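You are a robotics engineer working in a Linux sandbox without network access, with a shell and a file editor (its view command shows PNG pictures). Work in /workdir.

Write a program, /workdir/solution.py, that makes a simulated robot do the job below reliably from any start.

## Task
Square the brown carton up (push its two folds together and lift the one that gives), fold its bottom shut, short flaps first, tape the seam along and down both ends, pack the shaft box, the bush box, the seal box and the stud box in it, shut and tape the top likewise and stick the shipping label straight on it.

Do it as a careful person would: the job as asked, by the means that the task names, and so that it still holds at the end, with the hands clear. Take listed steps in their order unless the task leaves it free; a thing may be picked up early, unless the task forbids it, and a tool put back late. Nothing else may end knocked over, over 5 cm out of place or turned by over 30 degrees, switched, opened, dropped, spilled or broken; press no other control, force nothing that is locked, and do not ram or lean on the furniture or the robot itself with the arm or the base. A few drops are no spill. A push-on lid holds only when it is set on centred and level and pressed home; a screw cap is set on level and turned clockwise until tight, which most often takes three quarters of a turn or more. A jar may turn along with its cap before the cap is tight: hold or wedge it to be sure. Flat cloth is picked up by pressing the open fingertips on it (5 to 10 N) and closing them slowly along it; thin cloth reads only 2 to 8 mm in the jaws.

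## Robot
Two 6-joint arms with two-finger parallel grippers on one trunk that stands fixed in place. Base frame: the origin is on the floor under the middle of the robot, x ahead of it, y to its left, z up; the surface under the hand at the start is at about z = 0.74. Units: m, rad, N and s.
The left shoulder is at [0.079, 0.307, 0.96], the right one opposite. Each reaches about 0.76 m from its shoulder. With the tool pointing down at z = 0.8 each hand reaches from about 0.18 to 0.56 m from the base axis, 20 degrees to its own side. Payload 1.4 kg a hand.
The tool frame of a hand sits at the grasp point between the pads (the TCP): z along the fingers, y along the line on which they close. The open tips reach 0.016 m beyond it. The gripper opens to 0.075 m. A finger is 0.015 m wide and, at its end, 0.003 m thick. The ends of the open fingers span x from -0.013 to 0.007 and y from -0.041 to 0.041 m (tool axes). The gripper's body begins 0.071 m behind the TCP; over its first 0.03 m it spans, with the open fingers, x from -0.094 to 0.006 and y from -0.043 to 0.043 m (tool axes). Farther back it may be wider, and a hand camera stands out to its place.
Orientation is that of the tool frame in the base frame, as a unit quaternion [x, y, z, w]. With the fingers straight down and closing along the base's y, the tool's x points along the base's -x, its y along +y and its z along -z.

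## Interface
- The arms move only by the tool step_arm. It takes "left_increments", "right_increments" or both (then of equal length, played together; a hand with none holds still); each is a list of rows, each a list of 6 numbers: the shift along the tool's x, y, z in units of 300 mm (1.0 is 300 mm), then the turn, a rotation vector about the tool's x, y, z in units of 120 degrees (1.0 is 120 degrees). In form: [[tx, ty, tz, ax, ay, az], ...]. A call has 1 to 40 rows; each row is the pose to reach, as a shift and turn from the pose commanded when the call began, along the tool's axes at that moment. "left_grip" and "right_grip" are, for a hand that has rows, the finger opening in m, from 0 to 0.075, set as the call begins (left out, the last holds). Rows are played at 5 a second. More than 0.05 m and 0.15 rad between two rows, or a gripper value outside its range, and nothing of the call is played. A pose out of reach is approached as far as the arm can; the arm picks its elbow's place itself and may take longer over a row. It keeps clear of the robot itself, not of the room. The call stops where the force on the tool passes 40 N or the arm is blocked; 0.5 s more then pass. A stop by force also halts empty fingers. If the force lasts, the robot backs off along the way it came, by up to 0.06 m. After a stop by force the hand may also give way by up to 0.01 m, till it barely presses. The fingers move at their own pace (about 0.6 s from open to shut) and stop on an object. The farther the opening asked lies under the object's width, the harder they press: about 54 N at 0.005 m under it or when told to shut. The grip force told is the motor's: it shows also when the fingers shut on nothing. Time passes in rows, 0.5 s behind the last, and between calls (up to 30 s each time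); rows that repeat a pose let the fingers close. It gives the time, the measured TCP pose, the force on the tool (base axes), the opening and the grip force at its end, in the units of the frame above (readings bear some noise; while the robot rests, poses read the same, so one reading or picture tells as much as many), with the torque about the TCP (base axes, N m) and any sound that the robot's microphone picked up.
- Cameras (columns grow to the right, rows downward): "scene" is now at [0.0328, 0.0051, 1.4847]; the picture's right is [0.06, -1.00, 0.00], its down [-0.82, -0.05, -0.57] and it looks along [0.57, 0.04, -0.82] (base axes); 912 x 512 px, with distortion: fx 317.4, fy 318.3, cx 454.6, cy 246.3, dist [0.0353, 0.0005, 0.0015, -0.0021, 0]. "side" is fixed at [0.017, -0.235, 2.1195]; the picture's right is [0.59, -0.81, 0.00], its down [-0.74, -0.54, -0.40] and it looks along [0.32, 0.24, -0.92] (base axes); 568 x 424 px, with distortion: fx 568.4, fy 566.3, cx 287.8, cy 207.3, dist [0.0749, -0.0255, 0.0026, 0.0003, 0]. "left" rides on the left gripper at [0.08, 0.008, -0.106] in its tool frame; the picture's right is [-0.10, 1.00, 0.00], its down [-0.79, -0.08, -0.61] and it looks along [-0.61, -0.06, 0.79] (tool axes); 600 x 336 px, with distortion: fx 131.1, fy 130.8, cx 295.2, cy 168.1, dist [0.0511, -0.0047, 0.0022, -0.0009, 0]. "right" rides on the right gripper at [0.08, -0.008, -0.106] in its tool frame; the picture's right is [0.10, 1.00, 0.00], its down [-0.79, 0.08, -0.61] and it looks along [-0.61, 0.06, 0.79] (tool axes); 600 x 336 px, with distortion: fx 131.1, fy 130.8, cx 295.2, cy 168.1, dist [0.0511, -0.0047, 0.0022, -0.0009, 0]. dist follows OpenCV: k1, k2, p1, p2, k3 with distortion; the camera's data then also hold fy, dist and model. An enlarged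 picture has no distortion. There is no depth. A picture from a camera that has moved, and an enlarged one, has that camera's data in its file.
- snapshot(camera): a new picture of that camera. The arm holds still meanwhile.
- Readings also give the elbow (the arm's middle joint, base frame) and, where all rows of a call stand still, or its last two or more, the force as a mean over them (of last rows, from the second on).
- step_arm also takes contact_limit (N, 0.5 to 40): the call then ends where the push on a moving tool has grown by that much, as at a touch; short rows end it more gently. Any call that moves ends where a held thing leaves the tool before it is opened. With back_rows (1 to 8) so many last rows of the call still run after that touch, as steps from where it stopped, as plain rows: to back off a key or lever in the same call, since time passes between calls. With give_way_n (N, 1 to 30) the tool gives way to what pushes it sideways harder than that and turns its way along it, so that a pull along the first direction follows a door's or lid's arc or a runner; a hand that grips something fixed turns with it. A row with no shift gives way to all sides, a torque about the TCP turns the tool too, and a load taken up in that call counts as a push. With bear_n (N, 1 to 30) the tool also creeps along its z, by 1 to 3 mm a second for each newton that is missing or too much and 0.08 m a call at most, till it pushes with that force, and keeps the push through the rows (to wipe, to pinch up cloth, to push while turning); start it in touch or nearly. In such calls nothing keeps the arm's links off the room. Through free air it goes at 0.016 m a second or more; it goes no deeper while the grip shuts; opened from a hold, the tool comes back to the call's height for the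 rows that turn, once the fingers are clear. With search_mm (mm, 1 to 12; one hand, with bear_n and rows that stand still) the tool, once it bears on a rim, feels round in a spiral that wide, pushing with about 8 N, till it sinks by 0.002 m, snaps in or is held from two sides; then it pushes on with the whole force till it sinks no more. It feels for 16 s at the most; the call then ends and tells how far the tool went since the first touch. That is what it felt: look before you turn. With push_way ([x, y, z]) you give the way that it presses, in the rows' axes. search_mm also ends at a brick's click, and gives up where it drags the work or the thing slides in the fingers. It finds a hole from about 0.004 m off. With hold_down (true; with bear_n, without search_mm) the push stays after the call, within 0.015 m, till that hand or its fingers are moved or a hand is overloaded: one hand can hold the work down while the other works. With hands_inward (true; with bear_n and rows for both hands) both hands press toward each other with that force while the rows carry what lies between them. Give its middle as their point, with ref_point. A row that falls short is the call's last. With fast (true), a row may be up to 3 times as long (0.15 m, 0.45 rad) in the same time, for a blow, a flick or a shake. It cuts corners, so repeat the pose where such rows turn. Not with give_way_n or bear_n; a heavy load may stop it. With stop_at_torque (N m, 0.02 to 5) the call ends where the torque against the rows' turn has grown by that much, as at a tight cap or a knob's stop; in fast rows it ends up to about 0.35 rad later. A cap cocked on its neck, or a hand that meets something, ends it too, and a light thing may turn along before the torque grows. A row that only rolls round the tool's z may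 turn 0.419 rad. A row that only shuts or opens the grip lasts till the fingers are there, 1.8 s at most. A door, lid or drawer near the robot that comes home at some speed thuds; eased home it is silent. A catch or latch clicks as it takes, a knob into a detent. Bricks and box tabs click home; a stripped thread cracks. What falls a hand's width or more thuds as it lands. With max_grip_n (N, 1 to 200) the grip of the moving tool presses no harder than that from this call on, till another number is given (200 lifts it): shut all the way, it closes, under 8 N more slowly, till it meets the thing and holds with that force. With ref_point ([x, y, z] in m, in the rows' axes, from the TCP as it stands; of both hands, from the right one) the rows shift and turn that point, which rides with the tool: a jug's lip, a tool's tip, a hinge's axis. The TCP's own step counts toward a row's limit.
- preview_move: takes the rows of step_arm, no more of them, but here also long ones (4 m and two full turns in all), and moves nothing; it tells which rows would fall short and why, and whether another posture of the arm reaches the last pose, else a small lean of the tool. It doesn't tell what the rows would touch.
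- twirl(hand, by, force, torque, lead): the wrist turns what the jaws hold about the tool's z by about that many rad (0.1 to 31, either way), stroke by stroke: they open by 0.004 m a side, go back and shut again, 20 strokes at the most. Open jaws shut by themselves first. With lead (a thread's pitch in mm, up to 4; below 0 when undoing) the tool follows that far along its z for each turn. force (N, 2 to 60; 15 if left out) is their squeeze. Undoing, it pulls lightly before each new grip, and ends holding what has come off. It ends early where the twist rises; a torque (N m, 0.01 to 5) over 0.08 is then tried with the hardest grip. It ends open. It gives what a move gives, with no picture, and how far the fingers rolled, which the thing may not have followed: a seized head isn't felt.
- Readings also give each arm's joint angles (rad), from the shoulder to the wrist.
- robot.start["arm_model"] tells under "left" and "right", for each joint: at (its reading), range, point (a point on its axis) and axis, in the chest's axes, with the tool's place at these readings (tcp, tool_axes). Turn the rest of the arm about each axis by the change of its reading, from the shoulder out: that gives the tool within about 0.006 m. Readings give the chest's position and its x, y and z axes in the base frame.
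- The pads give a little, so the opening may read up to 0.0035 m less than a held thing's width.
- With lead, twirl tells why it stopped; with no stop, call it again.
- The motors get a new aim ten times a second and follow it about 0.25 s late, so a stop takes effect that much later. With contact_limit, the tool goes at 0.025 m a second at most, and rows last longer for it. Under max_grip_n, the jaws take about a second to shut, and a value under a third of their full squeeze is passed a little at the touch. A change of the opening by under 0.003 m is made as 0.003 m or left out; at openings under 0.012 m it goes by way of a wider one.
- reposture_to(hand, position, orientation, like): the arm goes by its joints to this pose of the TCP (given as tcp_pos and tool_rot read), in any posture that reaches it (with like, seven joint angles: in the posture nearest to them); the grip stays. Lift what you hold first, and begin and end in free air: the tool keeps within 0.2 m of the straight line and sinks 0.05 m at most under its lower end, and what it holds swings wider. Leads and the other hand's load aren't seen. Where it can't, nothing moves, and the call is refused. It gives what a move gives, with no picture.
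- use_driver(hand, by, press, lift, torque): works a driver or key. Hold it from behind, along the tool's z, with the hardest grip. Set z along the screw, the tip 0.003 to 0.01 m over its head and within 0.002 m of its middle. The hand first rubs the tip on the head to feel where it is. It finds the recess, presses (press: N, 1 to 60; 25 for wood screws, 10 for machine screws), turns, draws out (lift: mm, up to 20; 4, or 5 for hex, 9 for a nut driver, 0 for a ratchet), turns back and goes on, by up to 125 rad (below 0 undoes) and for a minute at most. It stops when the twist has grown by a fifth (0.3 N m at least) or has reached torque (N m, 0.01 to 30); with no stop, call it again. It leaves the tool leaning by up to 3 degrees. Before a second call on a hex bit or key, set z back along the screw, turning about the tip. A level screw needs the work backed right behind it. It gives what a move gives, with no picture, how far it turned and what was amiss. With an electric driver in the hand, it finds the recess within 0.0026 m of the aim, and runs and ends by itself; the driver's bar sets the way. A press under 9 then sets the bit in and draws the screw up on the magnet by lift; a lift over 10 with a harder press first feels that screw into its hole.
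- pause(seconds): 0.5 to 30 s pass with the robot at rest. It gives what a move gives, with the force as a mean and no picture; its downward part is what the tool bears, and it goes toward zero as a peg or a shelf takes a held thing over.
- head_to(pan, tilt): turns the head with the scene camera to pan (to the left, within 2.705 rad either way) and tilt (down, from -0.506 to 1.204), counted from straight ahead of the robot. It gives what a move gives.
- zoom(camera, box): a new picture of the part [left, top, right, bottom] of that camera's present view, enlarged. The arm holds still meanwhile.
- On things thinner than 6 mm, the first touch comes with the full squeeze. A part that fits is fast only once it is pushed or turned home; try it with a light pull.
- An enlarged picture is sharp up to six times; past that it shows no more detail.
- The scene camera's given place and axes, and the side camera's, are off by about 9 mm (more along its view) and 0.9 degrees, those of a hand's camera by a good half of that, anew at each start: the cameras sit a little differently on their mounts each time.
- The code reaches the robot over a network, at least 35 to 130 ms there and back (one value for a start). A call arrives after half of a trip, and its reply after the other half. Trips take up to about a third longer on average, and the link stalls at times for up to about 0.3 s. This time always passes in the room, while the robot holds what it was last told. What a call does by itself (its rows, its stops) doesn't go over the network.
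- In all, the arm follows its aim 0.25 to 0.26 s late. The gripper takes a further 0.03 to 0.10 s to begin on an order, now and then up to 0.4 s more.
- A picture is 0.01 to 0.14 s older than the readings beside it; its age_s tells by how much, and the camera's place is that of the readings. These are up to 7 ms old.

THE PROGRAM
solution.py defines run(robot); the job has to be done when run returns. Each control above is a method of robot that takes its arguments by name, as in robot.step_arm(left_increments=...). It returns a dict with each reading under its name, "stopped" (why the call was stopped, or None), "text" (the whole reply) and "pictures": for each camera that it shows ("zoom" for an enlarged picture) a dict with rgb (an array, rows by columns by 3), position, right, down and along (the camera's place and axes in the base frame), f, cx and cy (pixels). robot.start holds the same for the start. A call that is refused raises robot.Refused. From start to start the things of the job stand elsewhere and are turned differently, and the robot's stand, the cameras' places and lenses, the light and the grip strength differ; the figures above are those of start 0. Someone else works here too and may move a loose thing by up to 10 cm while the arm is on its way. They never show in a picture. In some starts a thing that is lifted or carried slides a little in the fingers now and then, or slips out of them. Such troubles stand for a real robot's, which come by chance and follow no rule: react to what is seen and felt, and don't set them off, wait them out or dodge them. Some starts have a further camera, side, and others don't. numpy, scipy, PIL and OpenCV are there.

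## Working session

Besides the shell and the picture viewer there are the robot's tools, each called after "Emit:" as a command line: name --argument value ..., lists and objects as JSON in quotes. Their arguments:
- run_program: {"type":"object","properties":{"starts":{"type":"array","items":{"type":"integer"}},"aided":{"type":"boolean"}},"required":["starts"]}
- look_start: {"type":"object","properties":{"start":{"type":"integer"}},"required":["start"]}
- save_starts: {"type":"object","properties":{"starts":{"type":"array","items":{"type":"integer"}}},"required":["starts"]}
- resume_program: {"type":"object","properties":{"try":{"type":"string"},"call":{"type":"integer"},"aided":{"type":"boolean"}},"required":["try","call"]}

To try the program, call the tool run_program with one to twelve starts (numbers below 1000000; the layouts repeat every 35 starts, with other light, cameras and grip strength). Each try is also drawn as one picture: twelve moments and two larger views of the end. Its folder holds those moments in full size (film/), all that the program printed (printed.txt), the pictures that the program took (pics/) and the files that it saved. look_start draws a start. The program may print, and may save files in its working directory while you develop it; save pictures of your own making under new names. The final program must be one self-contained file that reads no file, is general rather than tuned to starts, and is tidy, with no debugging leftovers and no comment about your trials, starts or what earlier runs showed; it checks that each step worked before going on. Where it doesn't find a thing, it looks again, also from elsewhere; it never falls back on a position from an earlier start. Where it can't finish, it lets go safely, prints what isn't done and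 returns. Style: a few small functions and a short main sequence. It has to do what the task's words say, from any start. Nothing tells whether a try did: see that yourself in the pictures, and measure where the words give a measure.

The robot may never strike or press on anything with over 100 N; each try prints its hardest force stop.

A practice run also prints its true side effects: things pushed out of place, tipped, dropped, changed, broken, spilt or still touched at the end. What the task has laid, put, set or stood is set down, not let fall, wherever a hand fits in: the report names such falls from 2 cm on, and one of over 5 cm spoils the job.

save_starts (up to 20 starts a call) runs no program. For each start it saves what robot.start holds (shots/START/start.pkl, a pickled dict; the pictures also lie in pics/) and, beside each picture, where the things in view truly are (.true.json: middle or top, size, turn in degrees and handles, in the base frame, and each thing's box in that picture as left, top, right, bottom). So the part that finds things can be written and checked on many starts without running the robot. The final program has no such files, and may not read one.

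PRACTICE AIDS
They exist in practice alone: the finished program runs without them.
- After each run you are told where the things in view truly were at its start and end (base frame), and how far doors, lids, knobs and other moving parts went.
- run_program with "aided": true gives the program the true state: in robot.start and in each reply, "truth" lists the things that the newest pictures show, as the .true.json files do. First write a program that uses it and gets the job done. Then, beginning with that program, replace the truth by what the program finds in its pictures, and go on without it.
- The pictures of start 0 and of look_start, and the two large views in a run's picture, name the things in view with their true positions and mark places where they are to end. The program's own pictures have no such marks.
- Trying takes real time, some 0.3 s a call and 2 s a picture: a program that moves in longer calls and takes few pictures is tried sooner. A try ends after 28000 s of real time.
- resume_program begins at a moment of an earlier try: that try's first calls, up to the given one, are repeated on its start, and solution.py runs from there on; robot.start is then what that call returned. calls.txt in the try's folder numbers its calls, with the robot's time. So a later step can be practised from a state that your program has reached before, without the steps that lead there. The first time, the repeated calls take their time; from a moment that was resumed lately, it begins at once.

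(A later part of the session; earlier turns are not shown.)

View /workdir/v/a.png

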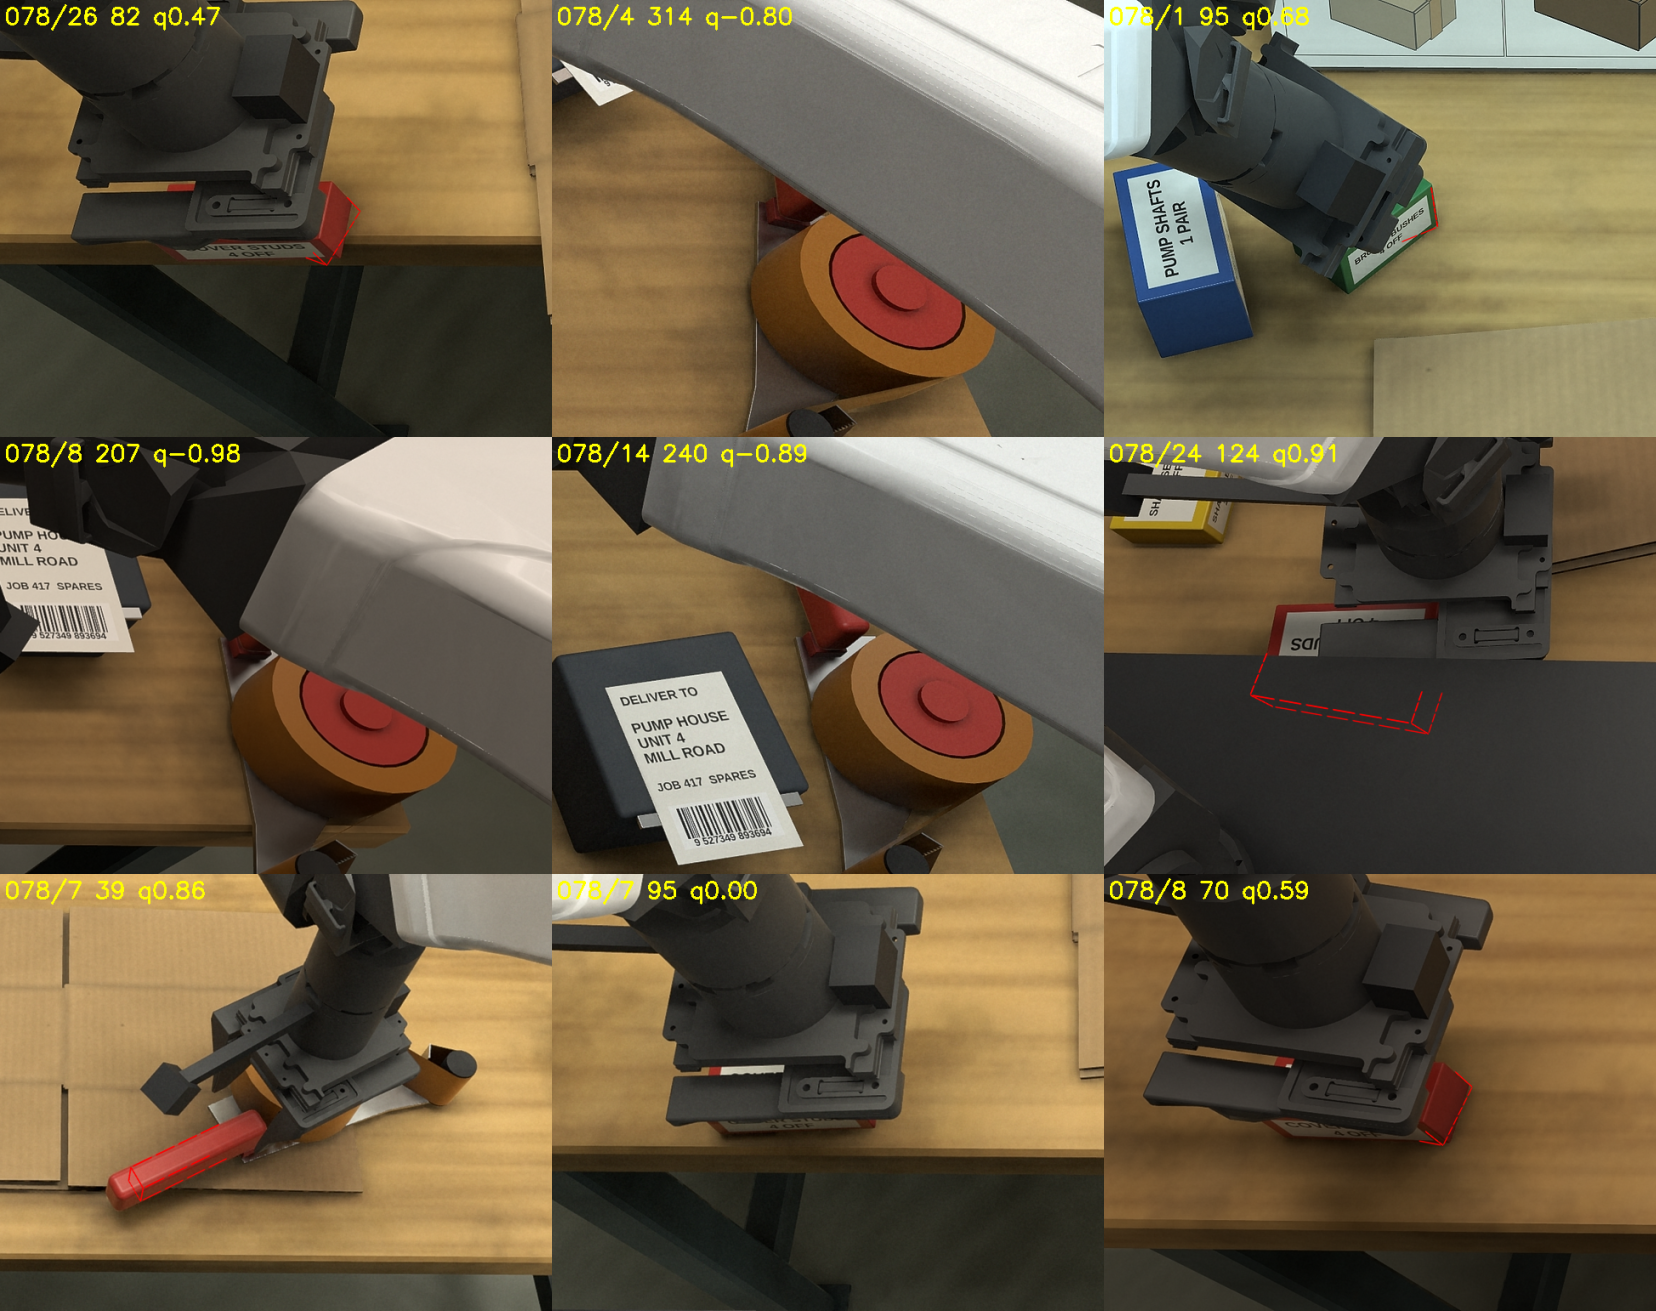

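```bash
cd /workdir && wc -l src/*.py dev/*.py && cat src/d_see.py
```

```text
   288 src/a_kin.py
   182 src/b_rig.py
    55 src/c_things.py
   412 src/d_see.py
  1060 src/e_job.py
   129 dev/aid.py
    16 dev/cases.py
    21 dev/col.py
    37 dev/debug.py
   119 dev/dry.py
   146 dev/dv.py
     6 dev/ed.py
    42 dev/ev.py
    86 dev/ex.py
    69 dev/kin.py
    13 dev/lib.py
    31 dev/ov.py
    30 dev/plan.py
    18 dev/tops.py
    55 dev/vl.py
    12 dev/x_crack.py
    14 dev/x_data.py
    12 dev/x_fetch.py
    22 dev/x_fric.py
     5 dev/x_label.py
    13 dev/x_probe.py
    10 dev/x_t.py
  2903 total


# ---------------------------------------------------------------- seeing

# Colours by brightness (against the wood), red over green and green over blue (against grey), all as logarithms.
COLOURS = {
    'grey': lambda bright, red, yellow: np.hypot(red - 0.03, yellow - 0.03) < 0.19,
    'white': lambda bright, red, yellow: (np.hypot(red - 0.03, yellow - 0.03) < 0.19) & (bright > 0.15),
    'black': lambda bright, red, yellow: (bright < -0.75) & (yellow < 0.45) & (red < 0.35),
    'brown': lambda bright, red, yellow: (abs(red - 0.26) < 0.15) & (abs(yellow - 0.43) < 0.22),
    'orange': lambda bright, red, yellow: (red > 0.32) & (yellow > 1.5 * red + 0.03),
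    'red': lambda bright, red, yellow: red > yellow + 0.25,
    'blue': lambda bright, red, yellow: yellow < -0.2,
    'green': lambda bright, red, yellow: (red < -0.15) & (yellow > 0.24),
    'yellow': lambda bright, red, yellow: (red < 0.32) & (yellow > 0.75)}


class View:
    """A picture with its camera; grey is how a grey thing looks in it."""

    def __init__(self, picture, error=np.eye(4), grey=(0, 0, 0)):
        self.eye = pose(picture['position'], np.column_stack([picture[k] for k in ('right', 'down', 'along')])) @ error
        self.focus = np.array([picture['f'], picture.get('fy', picture['f'])])
        self.middle = np.array([picture['cx'], picture['cy']])
        self.lens = np.array(picture.get('dist', np.zeros(5)), float)
        light = np.log(cv2.GaussianBlur(np.float32(picture['rgb']), (0, 0), 1.1) + 2)
        self.tones = np.dstack([light.mean(2), -np.diff(light)]) - np.float32(grey)
        self.size = np.array(light.shape[1::-1])
        brown = self.shows('brown')
        self.tones[..., 0] -= np.percentile(self.tones[brown, 0], 65) if brown.sum() > 500 else np.median(self.tones[..., 0])
        self.hidden = np.zeros_like(brown)

    def shows(self, colour):
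        return COLOURS[colour](*np.moveaxis(self.tones, -1, 0))

    def pinkness(self):
        """Above zero on card, below it on wood."""
        return 1.5 * self.tones[..., 1] - self.tones[..., 2] + 0.08

    def pixels(self, points):
        d = (np.asarray(points, float) - self.eye[:3, 3]) @ self.eye[:3, :3]
        x, y = (np.clip(d[..., k] / np.maximum(d[..., 2], 0.02), -3, 3) for k in (0, 1))
        k1, k2, p1, p2, k3 = self.lens
        r = x * x + y * y
        s = 1 + r * (k1 + r * (k2 + r * k3))
        bent = np.stack([x * s + 2 * p1 * x * y + p2 * (r + 2 * x * x), y * s + p1 * (r + 2 * y * y) + 2 * p2 * x * y], -1)
        return self.middle + self.focus * bent

    def sample(self, image, pixels):
        uv = np.float32(pixels).reshape(-1, pixels.shape[-2], 2)
        values = cv2.remap(np.float32(image), uv, None, cv2.INTER_LINEAR, borderMode=cv2.BORDER_REPLICATE)
        return values.reshape(pixels.shape[:-1] + image.shape[2:])

    def contains(self, pixels):
        return ((pixels > 0) & (pixels < self.size - 1)).all(-1)

    def plan(self, mask, z, step=0.004):
        """A mask of the picture laid on a level plane, and where each of its cells lies."""
        points = np.stack(np.meshgrid(np.arange(0.1, 1.05, step), np.arange(-0.85, 0.85, step), z, indexing='ij'), -1)[:, :, 0]
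        pixels = self.pixels(points)
        return (self.sample(mask, pixels) > 0.5) & self.contains(pixels), points

    def cover(self, faces, shrink=1):
        """The pixels that these four-sided faces fill, in a picture that many times smaller."""
        mask = np.zeros(-(-self.size[::-1] // shrink), np.uint8)
        for corners in np.int32(np.round(16 * self.pixels(faces) / shrink)):
            cv2.fillConvexPoly(mask, corners, 1, shift=4)
        return mask.view(bool)

    def shade(self, balls):
        """The pixels that these balls fill."""
        mask = np.zeros(self.size[::-1], np.uint8)
        depths = (balls[:, :3] - self.eye[:3, 3]) @ self.eye[:3, 2]
        for centre, radius in zip(self.pixels(balls[:, :3]), self.focus[0] * (balls[:, 3] + 0.018) / np.maximum(depths, 0.05)):
            cv2.circle(mask, tuple(map(int, centre)), int(radius), 1, -1)
        return mask.view(bool)


def look(rig, point=None, radius=None):
    """A new head picture, enlarged round the point if one is given."""
    if point is None:
        rig.wide = rig.call('snapshot', camera='scene')['pictures']['scene']
        return head_view(rig, rig.wide)
    wide = View(rig.wide, rig.mount)
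    half = min(wide.size[1] / 2, wide.focus[1] * radius / np.linalg.norm(point - wide.eye[:3, 3])) * wide.size / wide.size[1]
    middle = np.clip(wide.pixels(point), half, wide.size - half)
    box = [int(round(v)) for v in (*(middle - half), *(middle + half))]
    return head_view(rig, rig.call('zoom', camera='scene', box=box)['pictures']['zoom'])


def head_view(rig, picture):
    """A picture of the head camera, with what the arms hide in it."""
    view = View(picture, rig.mount, rig.grey)
    for hand in HANDS:
        balls = arm_balls(hand, joints(hand, rig.at(hand)), rig.riding(hand))[0]
        view.hidden |= (view.shade(balls[:10]) | view.shade(balls[10:]) & ~view.shows('white')) & ~view.shows('brown')
    return view


def patches(mask, least=1):
    """The connected parts of a mask, the largest first."""
    labels, _ = ndimage.label(mask)
    sizes = np.bincount(labels.ravel())
    return [labels == i for i in np.argsort(-sizes) if i and sizes[i] >= least]


# ---------------------------------------------------------------- fitting shapes to pictures

def face(corner, a, b):
    return np.add(corner, [0 * a, a, a + b, b])


def cuboid(low, high):
    a, b, c = np.diag(np.subtract(high, low))
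    return np.array([face(low + c, a, b), face(low, a, c), face(low, b, c), face(low + b, a, c), face(low + a, b, c)])


def disc(centre, radius):
    rim = np.array([centre + radius * turn(Z, a) @ X for a in range(0, 361, 30)])
    return np.array([[centre, *rim[k:k + 3]] for k in range(0, 12, 2)])


def placed(shape, values):
    """The faces of a shape; the values are its x, y and yaw, and then those that bend it."""
    return put(flat(*values[:3]), shape(*values[3:]))


def climb(score, values, steps, rounds=4):
    """The values with the highest score near these, and that score."""
    values = np.array(values, float)
    top = score(values)
    moves = [sign * move for move in np.diag(steps) if move.any() for sign in (1, -1)]
    for scale in 0.5 ** np.arange(rounds):
        for _ in range(10):
            before = top
            for move in moves:
                trial = score(values + scale * move)
                if trial > top:
                    top, values = trial, values + scale * move
            if top == before:
                break
    return top, values


def fit_outline(view, signs, shape, starts, steps):
    """Lays a shape over the pixels that speak for it (signs above 0) and off those that speak against it."""
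    small = cv2.blur(signs, (2, 2))[::2, ::2]

    def score(values):
        return small[view.cover(placed(shape, values), 2)].sum()

    starts = sorted(starts, key=score, reverse=True)[:4]
    rough = max((climb(score, values, steps, 2) for values in starts), key=lambda pair: pair[0])[1]
    return climb(score, rough, np.divide(steps, 4), 3)[1]


def agreement(view, signs, faces):
    """How well the picture bears out these faces (1 at best), and the share of them that it shows."""
    inside = view.cover(faces)
    rim = ndimage.binary_dilation(inside, iterations=12) & ~ndimage.binary_dilation(inside, iterations=3)
    known = abs(signs[inside]).sum() + 1
    spilt = np.maximum(signs[rim], 0).sum() / (abs(signs[rim]).sum() + 1)
    shown = view.contains(view.pixels(faces)).mean() * (1 - view.hidden[inside].sum() / (inside.sum() + 1))
    return signs[inside].sum() / known - spilt, shown


def edge_pieces(faces, count=6):
    """The sides of the faces, each cut into pieces, as pairs of points."""
    shares = (np.arange(count)[:, None] + [0.1, 0.9]) / count
    return (faces[:, :, None, None] + shares[..., None] * (np.roll(faces, -1, 1) - faces)[:, :, None, None]).reshape(-1, 2, 3)


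def in_sight(view, pieces, faces):
    """Which pieces of edge neither the faces nor the arms hide."""
    eye, points = view.eye[:3, 3], pieces.reshape(-1, 3)
    frames = np.stack([faces[:, 1] - faces[:, 0], faces[:, 3] - faces[:, 0]], -1)
    inverses = np.linalg.inv(np.concatenate([frames, unit_rows(np.cross(frames[..., 0], frames[..., 1]))[..., None]], -1))
    start = np.einsum('fij,fj->fi', inverses, eye - faces[:, 0])[:, None]
    way = np.einsum('fij,nj->fni', inverses, points - eye)
    share = -start[..., 2] / (way[..., 2] + 1e-12)
    met = (start + share[..., None] * way)[..., :2]
    behind = ((share < 0.997) & (abs(met - 0.5) < 0.5).all(-1)).any(0).reshape(-1, 2).any(1)
    pixels = view.pixels(pieces)
    covered = view.sample(cv2.dilate(np.uint8(view.hidden), np.ones((13, 13))), pixels).any(1)
    return ~behind & ~covered & view.contains(pixels).all(1)


def unit_rows(vectors):
    return vectors / (np.linalg.norm(vectors, axis=-1, keepdims=True) + 1e-12)


def contrasts(view, pixels, reach):
    """For pieces of edge: their normals, and how sharp an edge lies at each whole pixel within reach beside them."""
    normals = unit_rows((pixels[:, 1] - pixels[:, 0]) @ [[0, 1], [-1, 0]])
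    along = np.linspace(pixels[:, 0], pixels[:, 1], 12, axis=1)
    across = np.arange(-reach - 1, reach + 2)[:, None, None] * normals[:, None, None]
    profiles = view.sample(view.tones, along[:, None] + across).mean(2) * [1, 2, 2]
    return normals, np.linalg.norm(profiles[:, 2:] - profiles[:, :-2], axis=-1)


def align(miss, values, spread):
    """The values, near these, at which the weighted misses in pixels are least."""
    scaled = least_squares(lambda u: np.r_[miss(values + u * spread), u], np.zeros(len(values)), loss='cauchy', f_scale=1.5, max_nfev=15).x
    return values + scaled * spread


def fit_edges(view, shape, values, spread, reach):
    """Moves a shape until its edges lie on the sharpest ones within reach in the picture."""
    faces = placed(shape, values)
    seen = in_sight(view, edge_pieces(faces), faces)
    if seen.sum() < 6:
        return values
    pixels = view.pixels(edge_pieces(faces)[seen])
    normals, sharp = contrasts(view, pixels, reach)
    offsets = np.arange(-reach, reach + 1)
    found = (sharp * (1 - 0.4 * (offsets / reach) ** 2)).argmax(1)
    weights = np.clip(sharp.max(1) / 0.06 - 0.3, 0, 1) * np.minimum(1, np.linalg.norm(pixels[:, 1] - pixels[:, 0], axis=1) / 25)
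    aims = (pixels.mean(1) * normals).sum(1) + offsets[found]
    return align(lambda v: weights * ((view.pixels(edge_pieces(placed(shape, v))[seen]).mean(1) * normals).sum(1) - aims), values, spread)


class Looks:
    """What a thing looks like: its shape, which may bend in these ways, and the signs that a picture gives of it."""

    def __init__(self, shape, signs, radius, bends=((),), steps=(), refine=None, least=0.6):
        self.shape, self.signs, self.radius, self.bends, self.refine, self.least = shape, signs, radius, bends, refine, least
        self.steps = np.r_[0.07 * radius, 0.07 * radius, 8, steps]
        self.middle = shape(*bends[0]).mean((0, 1))

    def match(self, view, places, share=0.5):
        """The values that fit the picture, beginning at these places; None if it does not bear them out."""
        signs = np.float32(self.signs(view))
        values = fit_outline(view, signs, self.shape, [np.r_[T[:2, 3], yaw_of(T), bend] for T in places for bend in self.bends], self.steps)
        if self.refine:
            values = self.refine(view, signs, self.shape, values)
        quality, shown = agreement(view, signs, placed(self.shape, values))
        log('   match', values, round(quality, 2), round(shown, 2), keep_match(self, view, values, quality, shown))
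        return values if quality > self.least and shown > share else None

    def likely_places(self, view):
        """The three places on the table that look most like the thing."""
        mask, points = view.plan(self.signs(view) > 0.5, TABLE + self.middle[2])
        faces = self.shape(*self.bends[0]) - self.middle
        half, yaws, scores = int(np.linalg.norm(faces[..., :2], axis=-1).max() / 0.004) + 5, range(0, 360, 15), []
        for yaw in yaws:
            inside = np.zeros((2 * half + 1,) * 2, np.uint8)
            for corners in put(flat(0, 0, yaw), faces)[..., 1::-1]:
                cv2.fillConvexPoly(inside, np.int32(np.round(half + corners / 0.004)), 1)
            scores.append(cv2.filter2D(np.float32(mask), -1, 2.0 * inside - cv2.dilate(inside, np.ones((7, 7))), borderType=cv2.BORDER_CONSTANT))
        scores = np.array(scores)
        for _ in range(3):
            k, i, j = np.unravel_index(scores.argmax(), scores.shape)
            if scores[k, i, j] > 8:
                yield flat(*points[i, j, :2], yaws[k]) @ pose(-self.middle * [1, 1, 0])
            scores[:, np.linalg.norm(points - points[i, j], axis=-1) < 0.07] = 0

    def check(self, rig, place, yaws=(0,), share=0.5):
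        """Looks closely at a place, for the thing turned there in any of these ways."""
        turned = [place @ pose(self.middle, turn(Z, yaw)) @ pose(-self.middle) for yaw in yaws]
        return self.match(look(rig, put(place, self.middle), self.radius), turned, share)

    def search(self, rig, name, guess=None):
        """Looks where the thing should be, then all over the table with the arms aside, then with the head turned."""
        values = None if guess is None else self.check(rig, guess)
        for pan in (0, 0.3, -0.3):
            if values is not None:
                break
            rig.retire()
            places = list(self.likely_places(turn_head(rig, pan)))
            values = next((v for v in (self.check(rig, T, range(0, 360, 20), 0.4) for T in places) if v is not None), None)
            if pan:
                turn_head(rig, 0)
        if values is None:
            raise Trouble(f'the {name} is not to be seen as it should be')
        return values


def turn_head(rig, pan):
    rig.call('head_to', pan=pan, tilt=1.05)
    return look(rig)


# ---------------------------------------------------------------- finding the things

def signs_of(colour, against):
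    """Pixels of the colour, and what they enclose, speak for a thing."""
    def signs(view):
        own = ndimage.binary_fill_holes(ndimage.binary_closing(view.shows(colour), iterations=2))
        return np.where(own, 1.0, -1.0 * np.any([view.shows(other) for other in against], 0)) * ~view.hidden

    return signs


def card_signs(view):
    return np.where(view.shows('brown'), np.clip(view.pinkness() / 0.03, -1, 1), -1.0 * view.shows('grey')) * ~view.hidden * (view.tones[..., 0] > -1.6)


def gun_shape():
    """Its red hub and handle."""
    return np.vstack([disc(np.array([0.04, 0.0075, 0.056]), 0.037), cuboid(np.array([-0.151, -0.026, 0.016]), [-0.031, -0.007, 0.043])])


def label_shape(height):
    return lambda: face([-0.057, -0.038, height], 0.114 * X, 0.076 * Y)[None]


def tube_shape(near):
    """The carton on its long wall; its near end reaches so far."""
    def faces(shear):
        corner, depth, length = np.array([-near, -LENGTH, 0.003]), (near + DEPTH + FLAP) * X, 2 * LENGTH * Y
        side = 2 * WIDTH * turn(X, -shear) @ -Y + 0.004 * Z
        return np.array([face(corner, depth, length), face(corner + side, depth, length), face(corner, depth, side), face(corner + length, depth, side)])

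    return faces


def upright_shape(end):
    """The standing carton: its four flaps, then its four walls."""
    def faces(skew, *angles):
        flaps, walls = [], []
        for way, angle in zip((Y, -Y, X, -X), angles):
            along, inward = np.cross(Z, way), np.sin(np.radians(angle)) * -way + np.cos(np.radians(angle)) * Z
            half, foot = along * [WIDTH, LENGTH, 0], way * [WIDTH, LENGTH, 0]
            hinge = foot + (CREASE[end] - 0.0035 * abs(way[1])) * Z + 0.002 * np.cross(along, inward)
            flaps.append(face(hinge - half + 0.002 * along, 2 * half - 0.004 * along, FLAP * inward))
            walls.append(face(foot + 0.0015 * (way - along) - half, 2 * half + 0.003 * along, CREASE[end] * Z))
        return np.array(flaps + walls) @ [[1, np.radians(skew), 0], [0, 1, 0], [0, 0, 1]]

    return faces


def refine_tube(view, signs, shape, values):
    for reach in (6, 3):
        values = fit_edges(view, shape, values, np.array([0.005, 0.005, 2, 3]), reach)
    return values


def refine_upright(view, signs, shape, values):
    """Finds each flap's angle by where its edges show, and fits all edges."""
    def score(k, angle):
        faces = placed(shape, np.r_[values[:4 + k], angle, values[5 + k:]])
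        pieces = edge_pieces(faces[k:k + 1])[6:]
        pixels = view.pixels(pieces[in_sight(view, pieces, faces)])
        sharp = np.minimum(contrasts(view, pixels, 2)[1].max(1), 0.14) - 0.055 if len(pixels) else []
        return np.linalg.norm(pixels[:, 1] - pixels[:, 0], axis=1) @ sharp + 0.04 * small[view.cover(faces, 2)].sum() - 0.02 * abs(angle - values[4 + k])

    small = cv2.blur(signs, (2, 2))[::2, ::2]
    values = fit_edges(view, shape, values, np.array([0.005, 0.005, 2, 3, 1, 1, 1, 1]), 6)
    for reach in (5, 3):
        for k in (3, 2, 0, 1):
            values[4 + k] = max(np.arange(-12, 93 if k > 1 else 120, 3), key=lambda angle: score(k, angle))
        values = fit_edges(view, shape, values, np.array([0.005, 0.005, 2, 3, 4, 4, 4, 4]), reach)
    return values


BOX_COLOURS = dict(zip(BOXES, ('blue', 'green', 'yellow', 'red')))
LOOKS = {name: Looks(lambda name=name: cuboid(*np.array(SHAPES[name][0])), signs_of(colour, ('brown', 'orange', *BOX_COLOURS.values())), 0.13)
         for name, colour in BOX_COLOURS.items()}
LOOKS.update({
    'gun': Looks(gun_shape, signs_of('red', ('brown', 'orange', 'grey')), 0.18),
    'label': Looks(label_shape(0.075), signs_of('white', ('brown', 'black')), 0.12),
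    'stuck label': Looks(label_shape(CREASE['top'] + 0.004), signs_of('white', ('brown', 'orange')), 0.13),
    'tube': Looks(tube_shape(DEPTH + FLAP), card_signs, 0.25, [(0,), (45,), (90,)], [6], refine_tube),
    'tipped': Looks(tube_shape(DEPTH + 0.004), card_signs, 0.25, [(90,)], [2], refine_tube)})
LOOKS.update({end: Looks(upright_shape(end), card_signs, 0.25, [(0, 0, 0, 0, 0), (0, 95, 95, 0, 0), (0, 90, 90, 53, 53), (0, 90, 90, 90, 90)],
                         [0, 0, 0, 12, 12], refine_upright) for end in CREASE})

PLATE = np.array([0.156, 0.409, 0.89])   # the front left corner of the plate that carries the arms


def plate_edges(view):
    """Pieces of the plate's edge that the retired arms leave in sight, and how sharp an edge, and the first one outward, is beside them."""
    front, side, z = PLATE
    corners = np.array([[-0.07, -side, z], [front, -side, z], [front, side, z], [-0.07, side, z]])
    pieces = edge_pieces(corners[None], 24)[:72]
    pieces = pieces[view.contains(view.pixels(pieces) + [0, 6]).all(1) & (abs(pieces[:, :, 0] - 0.06) > 0.066).all(1)]
    normals, sharp = contrasts(view, view.pixels(pieces), 32)
    sharp = np.minimum(sharp, 0.25)
    return pieces.mean(1), normals, sharp, sharp - np.pad(np.maximum.accumulate(sharp, 1), ((0, 0), (4, 0)))[:, :-4]


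def calibrate(rig, views):
    """Finds how the head camera sits on its mount, from the edges of the robot's own plate."""
    def mount(u):
        return pose(u[:3] * [0.006, 0.006, 0.011], Rotation.from_rotvec(0.009 * u[3:]).as_matrix())

    def offsets(u):
        return np.concatenate([((view.pixels(put(view.eye @ np.linalg.inv(mount(u)) @ np.linalg.inv(view.eye), points)) - view.pixels(points)) * normals).sum(1)
                               for view, (points, normals, _, _) in zip(views, edges)])

    edges = [plate_edges(view) for view in views]
    sharp, first = (np.vstack([edge[k] for edge in edges]) for k in (2, 3))
    slopes, places, u = np.array([offsets(step) for step in np.eye(6)]), np.arange(-32, 33), np.zeros(6)
    for blur in (3, 2, 1.3, 1):
        guesses = u + np.random.default_rng(0).normal(0, 0.15 * blur ** 2, (8000, 6))
        marks = ndimage.gaussian_filter1d(np.clip(first, 0, 0.08), blur, axis=1)
        u = guesses[(marks[np.arange(len(marks)), np.clip(np.int32(np.round(guesses @ slopes)) + 32, 0, 64)].sum(1) - 0.01 * (guesses ** 2).sum(1)).argmax()]
    for reach in (3, 2):
        window = sharp * (abs(places - offsets(u)[:, None]) <= reach)
        peak = window ** 2 * (window > 0.6 * window.max(1, keepdims=True))
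        found, weights = peak @ places / (peak.sum(1) + 1e-9), np.clip(window.max(1) / 0.05 - 0.3, 0, 1)
        u = least_squares(lambda v: np.r_[2 * np.arctan(1.5 * weights * (offsets(v) - found)), v], u).x
    log('mount', u, np.sort(abs(offsets(u) - found))[::8], keep_plate(edges, found, weights))
    rig.mount = mount(u)


def balance(rig):
    """Finds the head camera's colour cast from the grey plate and the wood."""
    view = View(rig.wide)
    rig.grey = np.median(view.tones[view.cover(face([0.05, -0.15, PLATE[2]], 0.07 * X, 0.3 * Y)[None])], 0) * [0, 1, 1]
    view = View(rig.wide, grey=rig.grey)
    rig.grey[2] -= np.median(view.pinkness()[view.shows('brown')]) + 0.035
```

```bash
cd /workdir && cat src/b_rig.py
```

```text
# ---------------------------------------------------------------- moving

NOTHING = np.zeros((0, 4))


def increments(steps):
    return np.c_[steps[:, :3, 3] / 0.3, Rotation.from_matrix(steps[:, :3, :3]).as_rotvec() / np.radians(120)].tolist()


class Rig:
    """The robot, with what it was last told and what is known of the room."""

    def __init__(self, robot):
        self.robot, self.now = robot, dict(robot.start)
        self.told = {hand: self.at(hand) for hand in HANDS}
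        self.lead = {hand: np.zeros(6) for hand in HANDS}
        self.load = {hand: NOTHING for hand in HANDS}
        self.blocks, self.places, self.holds, self.heard = {}, {}, {}, ''
        self.mount, self.grey, self.adrift = np.eye(4), np.zeros(3), set(HANDS)

    def call(self, name, **arguments):
        reply = getattr(self.robot, name)(**arguments)
        self.now.update(reply)
        self.heard += str(reply.get('heard') or '')
        return reply

    def at(self, hand):
        return pose(self.now[hand + '_tcp_pos'], Rotation.from_quat(self.now[hand + '_tool_rot']).as_matrix())

    def opening(self, hand):
        return self.now[hand + '_opening']

    def force(self, hand, point=None):
        """The hand's push, reckoned from how far it lags behind its command."""
        return force_of(hand, self.at(hand), joints(hand, self.told[hand]) - joints(hand, self.at(hand)), point)

    def play(self, rows, grip=None, **options):
        """Runs the hands through their rows of poses; False if they were stopped."""
        count = max(map(len, rows.values()))
        for first in range(0, count, 40):
            arguments = dict(options)
            for hand, poses in rows.items():
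                poses = (poses + poses[-1:] * count)[first:min(count, first + 40)]
                arguments[hand + '_increments'] = increments(np.linalg.inv(self.told[hand]) @ np.array(poses))
                if first == 0 and hand in (grip or {}):
                    arguments[hand + '_grip'] = float(grip[hand])
                self.told[hand] = poses[-1]
            reply = self.call('step_arm', **arguments)
            stopped = reply['stopped'] or any('out of reach' in key for key in reply)
            if stopped:
                self.told.update({hand: self.at(hand) for hand in rows})
                self.adrift = set(HANDS)
            self.check_holds()
            if stopped:
                row = re.search(r'row (\d+)', reply['stopped'] or '')
                done = first + int(row[1]) - 1 if row else count - 1
                self.rest = reply['stopped'] and {hand: (poses + poses[-1:] * count)[done:count] for hand, poses in rows.items()}
                return False
        return True

    def check_holds(self):
        for hand in self.holds:
            if self.opening(hand) < 0.012:
                self.load[hand] = NOTHING
                raise Slipped(self.holds.pop(hand))

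    def insist(self, goals, step, grip=None):
        """A move that goes on where a stop has cut it short, as card that slips along the fingers does."""
        return self.move(goals, step, grip) or any(self.rest and self.move(self.rest, 1.5 * step) for _ in range(3))

    def move(self, goals, step=0.025, grip=None, wait=0, **options):
        """Straight moves through the poses that goals gives for each hand, the hands in step."""
        goals = {hand: [self.told[hand]] + [within(hand, T) for T in np.reshape(poses, (-1, 4, 4))] for hand, poses in goals.items()}
        rows = {hand: [] for hand in goals}
        for legs in zip(*(zip(poses, poses[1:]) for poses in goals.values())):
            count = int(max(max(d / step, a / min(0.12, 6 * step)) for d, a in (gap(*leg) for leg in legs))) + 1
            for hand, leg in zip(goals, legs):
                rows[hand] += [between(*leg, (i + 1) / count) for i in range(count)]
        return self.play({hand: poses + poses[-1:] * wait for hand, poses in rows.items()}, grip, **options)

    def shift(self, step=0.02, **shifts):
        """Moves hands from where they truly are, which ends any push."""
        for hand in shifts:
            self.lead[hand] = np.zeros(6)
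        self.move({hand: [self.at(hand), moved(self.at(hand), shift)] for hand, shift in shifts.items()}, step)

    def grip(self, hand, opening, force=200):
        self.play({hand: [self.told[hand]] * (3 if force == 200 else 7)}, {hand: opening}, max_grip_n=force)
        return self.opening(hand)

    def level(self, hand, T):
        """The pose T at the height of what the hand bears on."""
        return moved(T, np.clip(tip_of(self.at(hand))[2] - tip_of(T)[2], -0.02, 0.02) * Z)

    def track(self, goals, cap=8, tries=1, step=0.02, grip=None, push=None):
        """Goes through the poses with the commands leading by the push and by the arms' lag, up to cap newtons more."""
        for poses in zip(*(np.reshape(poses, (-1, 4, 4)) for poses in goals.values())):
            aims = {hand: within(hand, T) for hand, T in zip(goals, poses)}
            for _ in range(tries):
                self.move({hand: leading(hand, T, self.lead[hand] + lead_for(hand, T, (push or {}).get(hand, 0 * Z))) for hand, T in aims.items()}, step, grip)
                for hand, T in aims.items():
                    lead = self.lead[hand] + joints(hand, T) - joints(hand, self.at(hand))
                    self.lead[hand] = lead * min(1, cap / (np.linalg.norm(force_of(hand, T, lead)) + 1e-9))
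                if max(gap(self.at(hand), T)[0] for hand, T in aims.items()) < 0.003:
                    break

    def riding(self, hand, opening=None):
        return np.vstack([hand_balls(self.opening(hand) if opening is None else opening), self.load[hand]])

    def obstacles(self, ignore=()):
        return BODY + [b for name, blocks in self.blocks.items() if name not in ignore for b in blocks]

    def rate(self, hand, poses, ignore=(), opening=0.0, load=NOTHING):
        """Least room to spare over these poses, in m; a tenth of a radian in a joint counts as 0.01."""
        q = np.array([joints(hand, T) for T in np.reshape(poses, (-1, 4, 4))])
        spare = 0.1 * min((q - LOW).min(), (HIGH - q).min())
        if spare < -0.012:
            return spare
        riding = np.vstack([hand_balls(opening), load])
        return min(spare, clearance(arm_balls(hand, q, riding), self.obstacles(ignore)).min())

    def anchor(self, hand):
        """Tells the hand where it is, since its command is not known exactly after a stop."""
        T = self.at(hand)
        try:
            self.call('reposture_to', hand=hand, position=T[:3, 3].tolist(), orientation=Rotation.from_matrix(T[:3, :3]).as_quat().tolist(),
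                      like=list(self.now[hand + '_joint angles']))
        except self.robot.Refused as refusal:
            log('refused', refusal)
            return
        self.told[hand] = T
        self.adrift.discard(hand)

    def allows(self, hand, T):
        """Whether the robot itself lets the hand come to this pose from ahead and above."""
        steps = np.linalg.inv(self.told[hand]) @ np.array([moved(T, [0.1, 0, 0.1]), moved(T, [0.04, 0, 0.04]), T])
        return "robot's body" not in self.robot.preview_move(**{hand + '_increments': increments(steps)})['text']

    def travel(self, hand, goal, opening=None, step=0.04):
        """Goes round everything to the goal."""
        if gap(within(hand, goal), goal)[1] > 0.35:
            raise Trouble('a place is out of reach')
        goal, other = within(hand, goal), HANDS[hand == 'left']
        others = arm_balls(other, joints(other, self.at(other)), self.riding(other))[0]
        riding, self.lead[hand] = np.vstack([self.riding(hand), self.riding(hand, opening)]), np.zeros(6)
        for extra in (0, 0.02, 0.04):
            if hand in self.adrift:
                self.anchor(hand)
            blocks = self.obstacles() + [(T, half + extra) for T, half in BODY]
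            q, rows = joints(hand, self.told[hand]), []
            for via in route(q, joints(hand, goal), lambda q: clearance(arm_balls(hand, q, riding), blocks, others)):
                probe = chain(hand, np.linspace(q, via, 21))[1]
                count = int(20 * max(max(d / step, a / 0.13) for d, a in map(gap, probe, probe[1:]))) + 1
                rows += list(chain(hand, np.linspace(q, via, count + 1)[1:])[1]) + [probe[-1]]
                q = via
            if self.play({hand: rows}, None if opening is None else {hand: opening}) or gap(self.at(hand), goal)[0] < 0.015:
                return
        raise Trouble('an arm was stopped on its way')

    def retire(self, *hands):
        """Takes the hands out of the camera's way."""
        for hand in hands or HANDS:
            T = pose([0.2, 0.63 * SIGN[hand], 1.0], aim(55 * SIGN[hand], 8))
            if gap(self.at(hand), T)[0] > 0.03:
                self.travel(hand, T)

    def withdraw(self):
        """Lifts both hands off whatever they touch and takes them aside."""
        for hand in HANDS:
            if self.at(hand)[2, 3] < 0.98:
                self.shift(**{hand: 0.05 * Z})
        self.retire()


def best(options, score, least=0.002, what='room'):
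    """The option with the highest score."""
    top, choice = max(((score(option), option) for option in options), key=lambda pair: pair[0], default=(-1, None))
    if top < least:
        raise Trouble(f'there is no {what}')
    return choice
```

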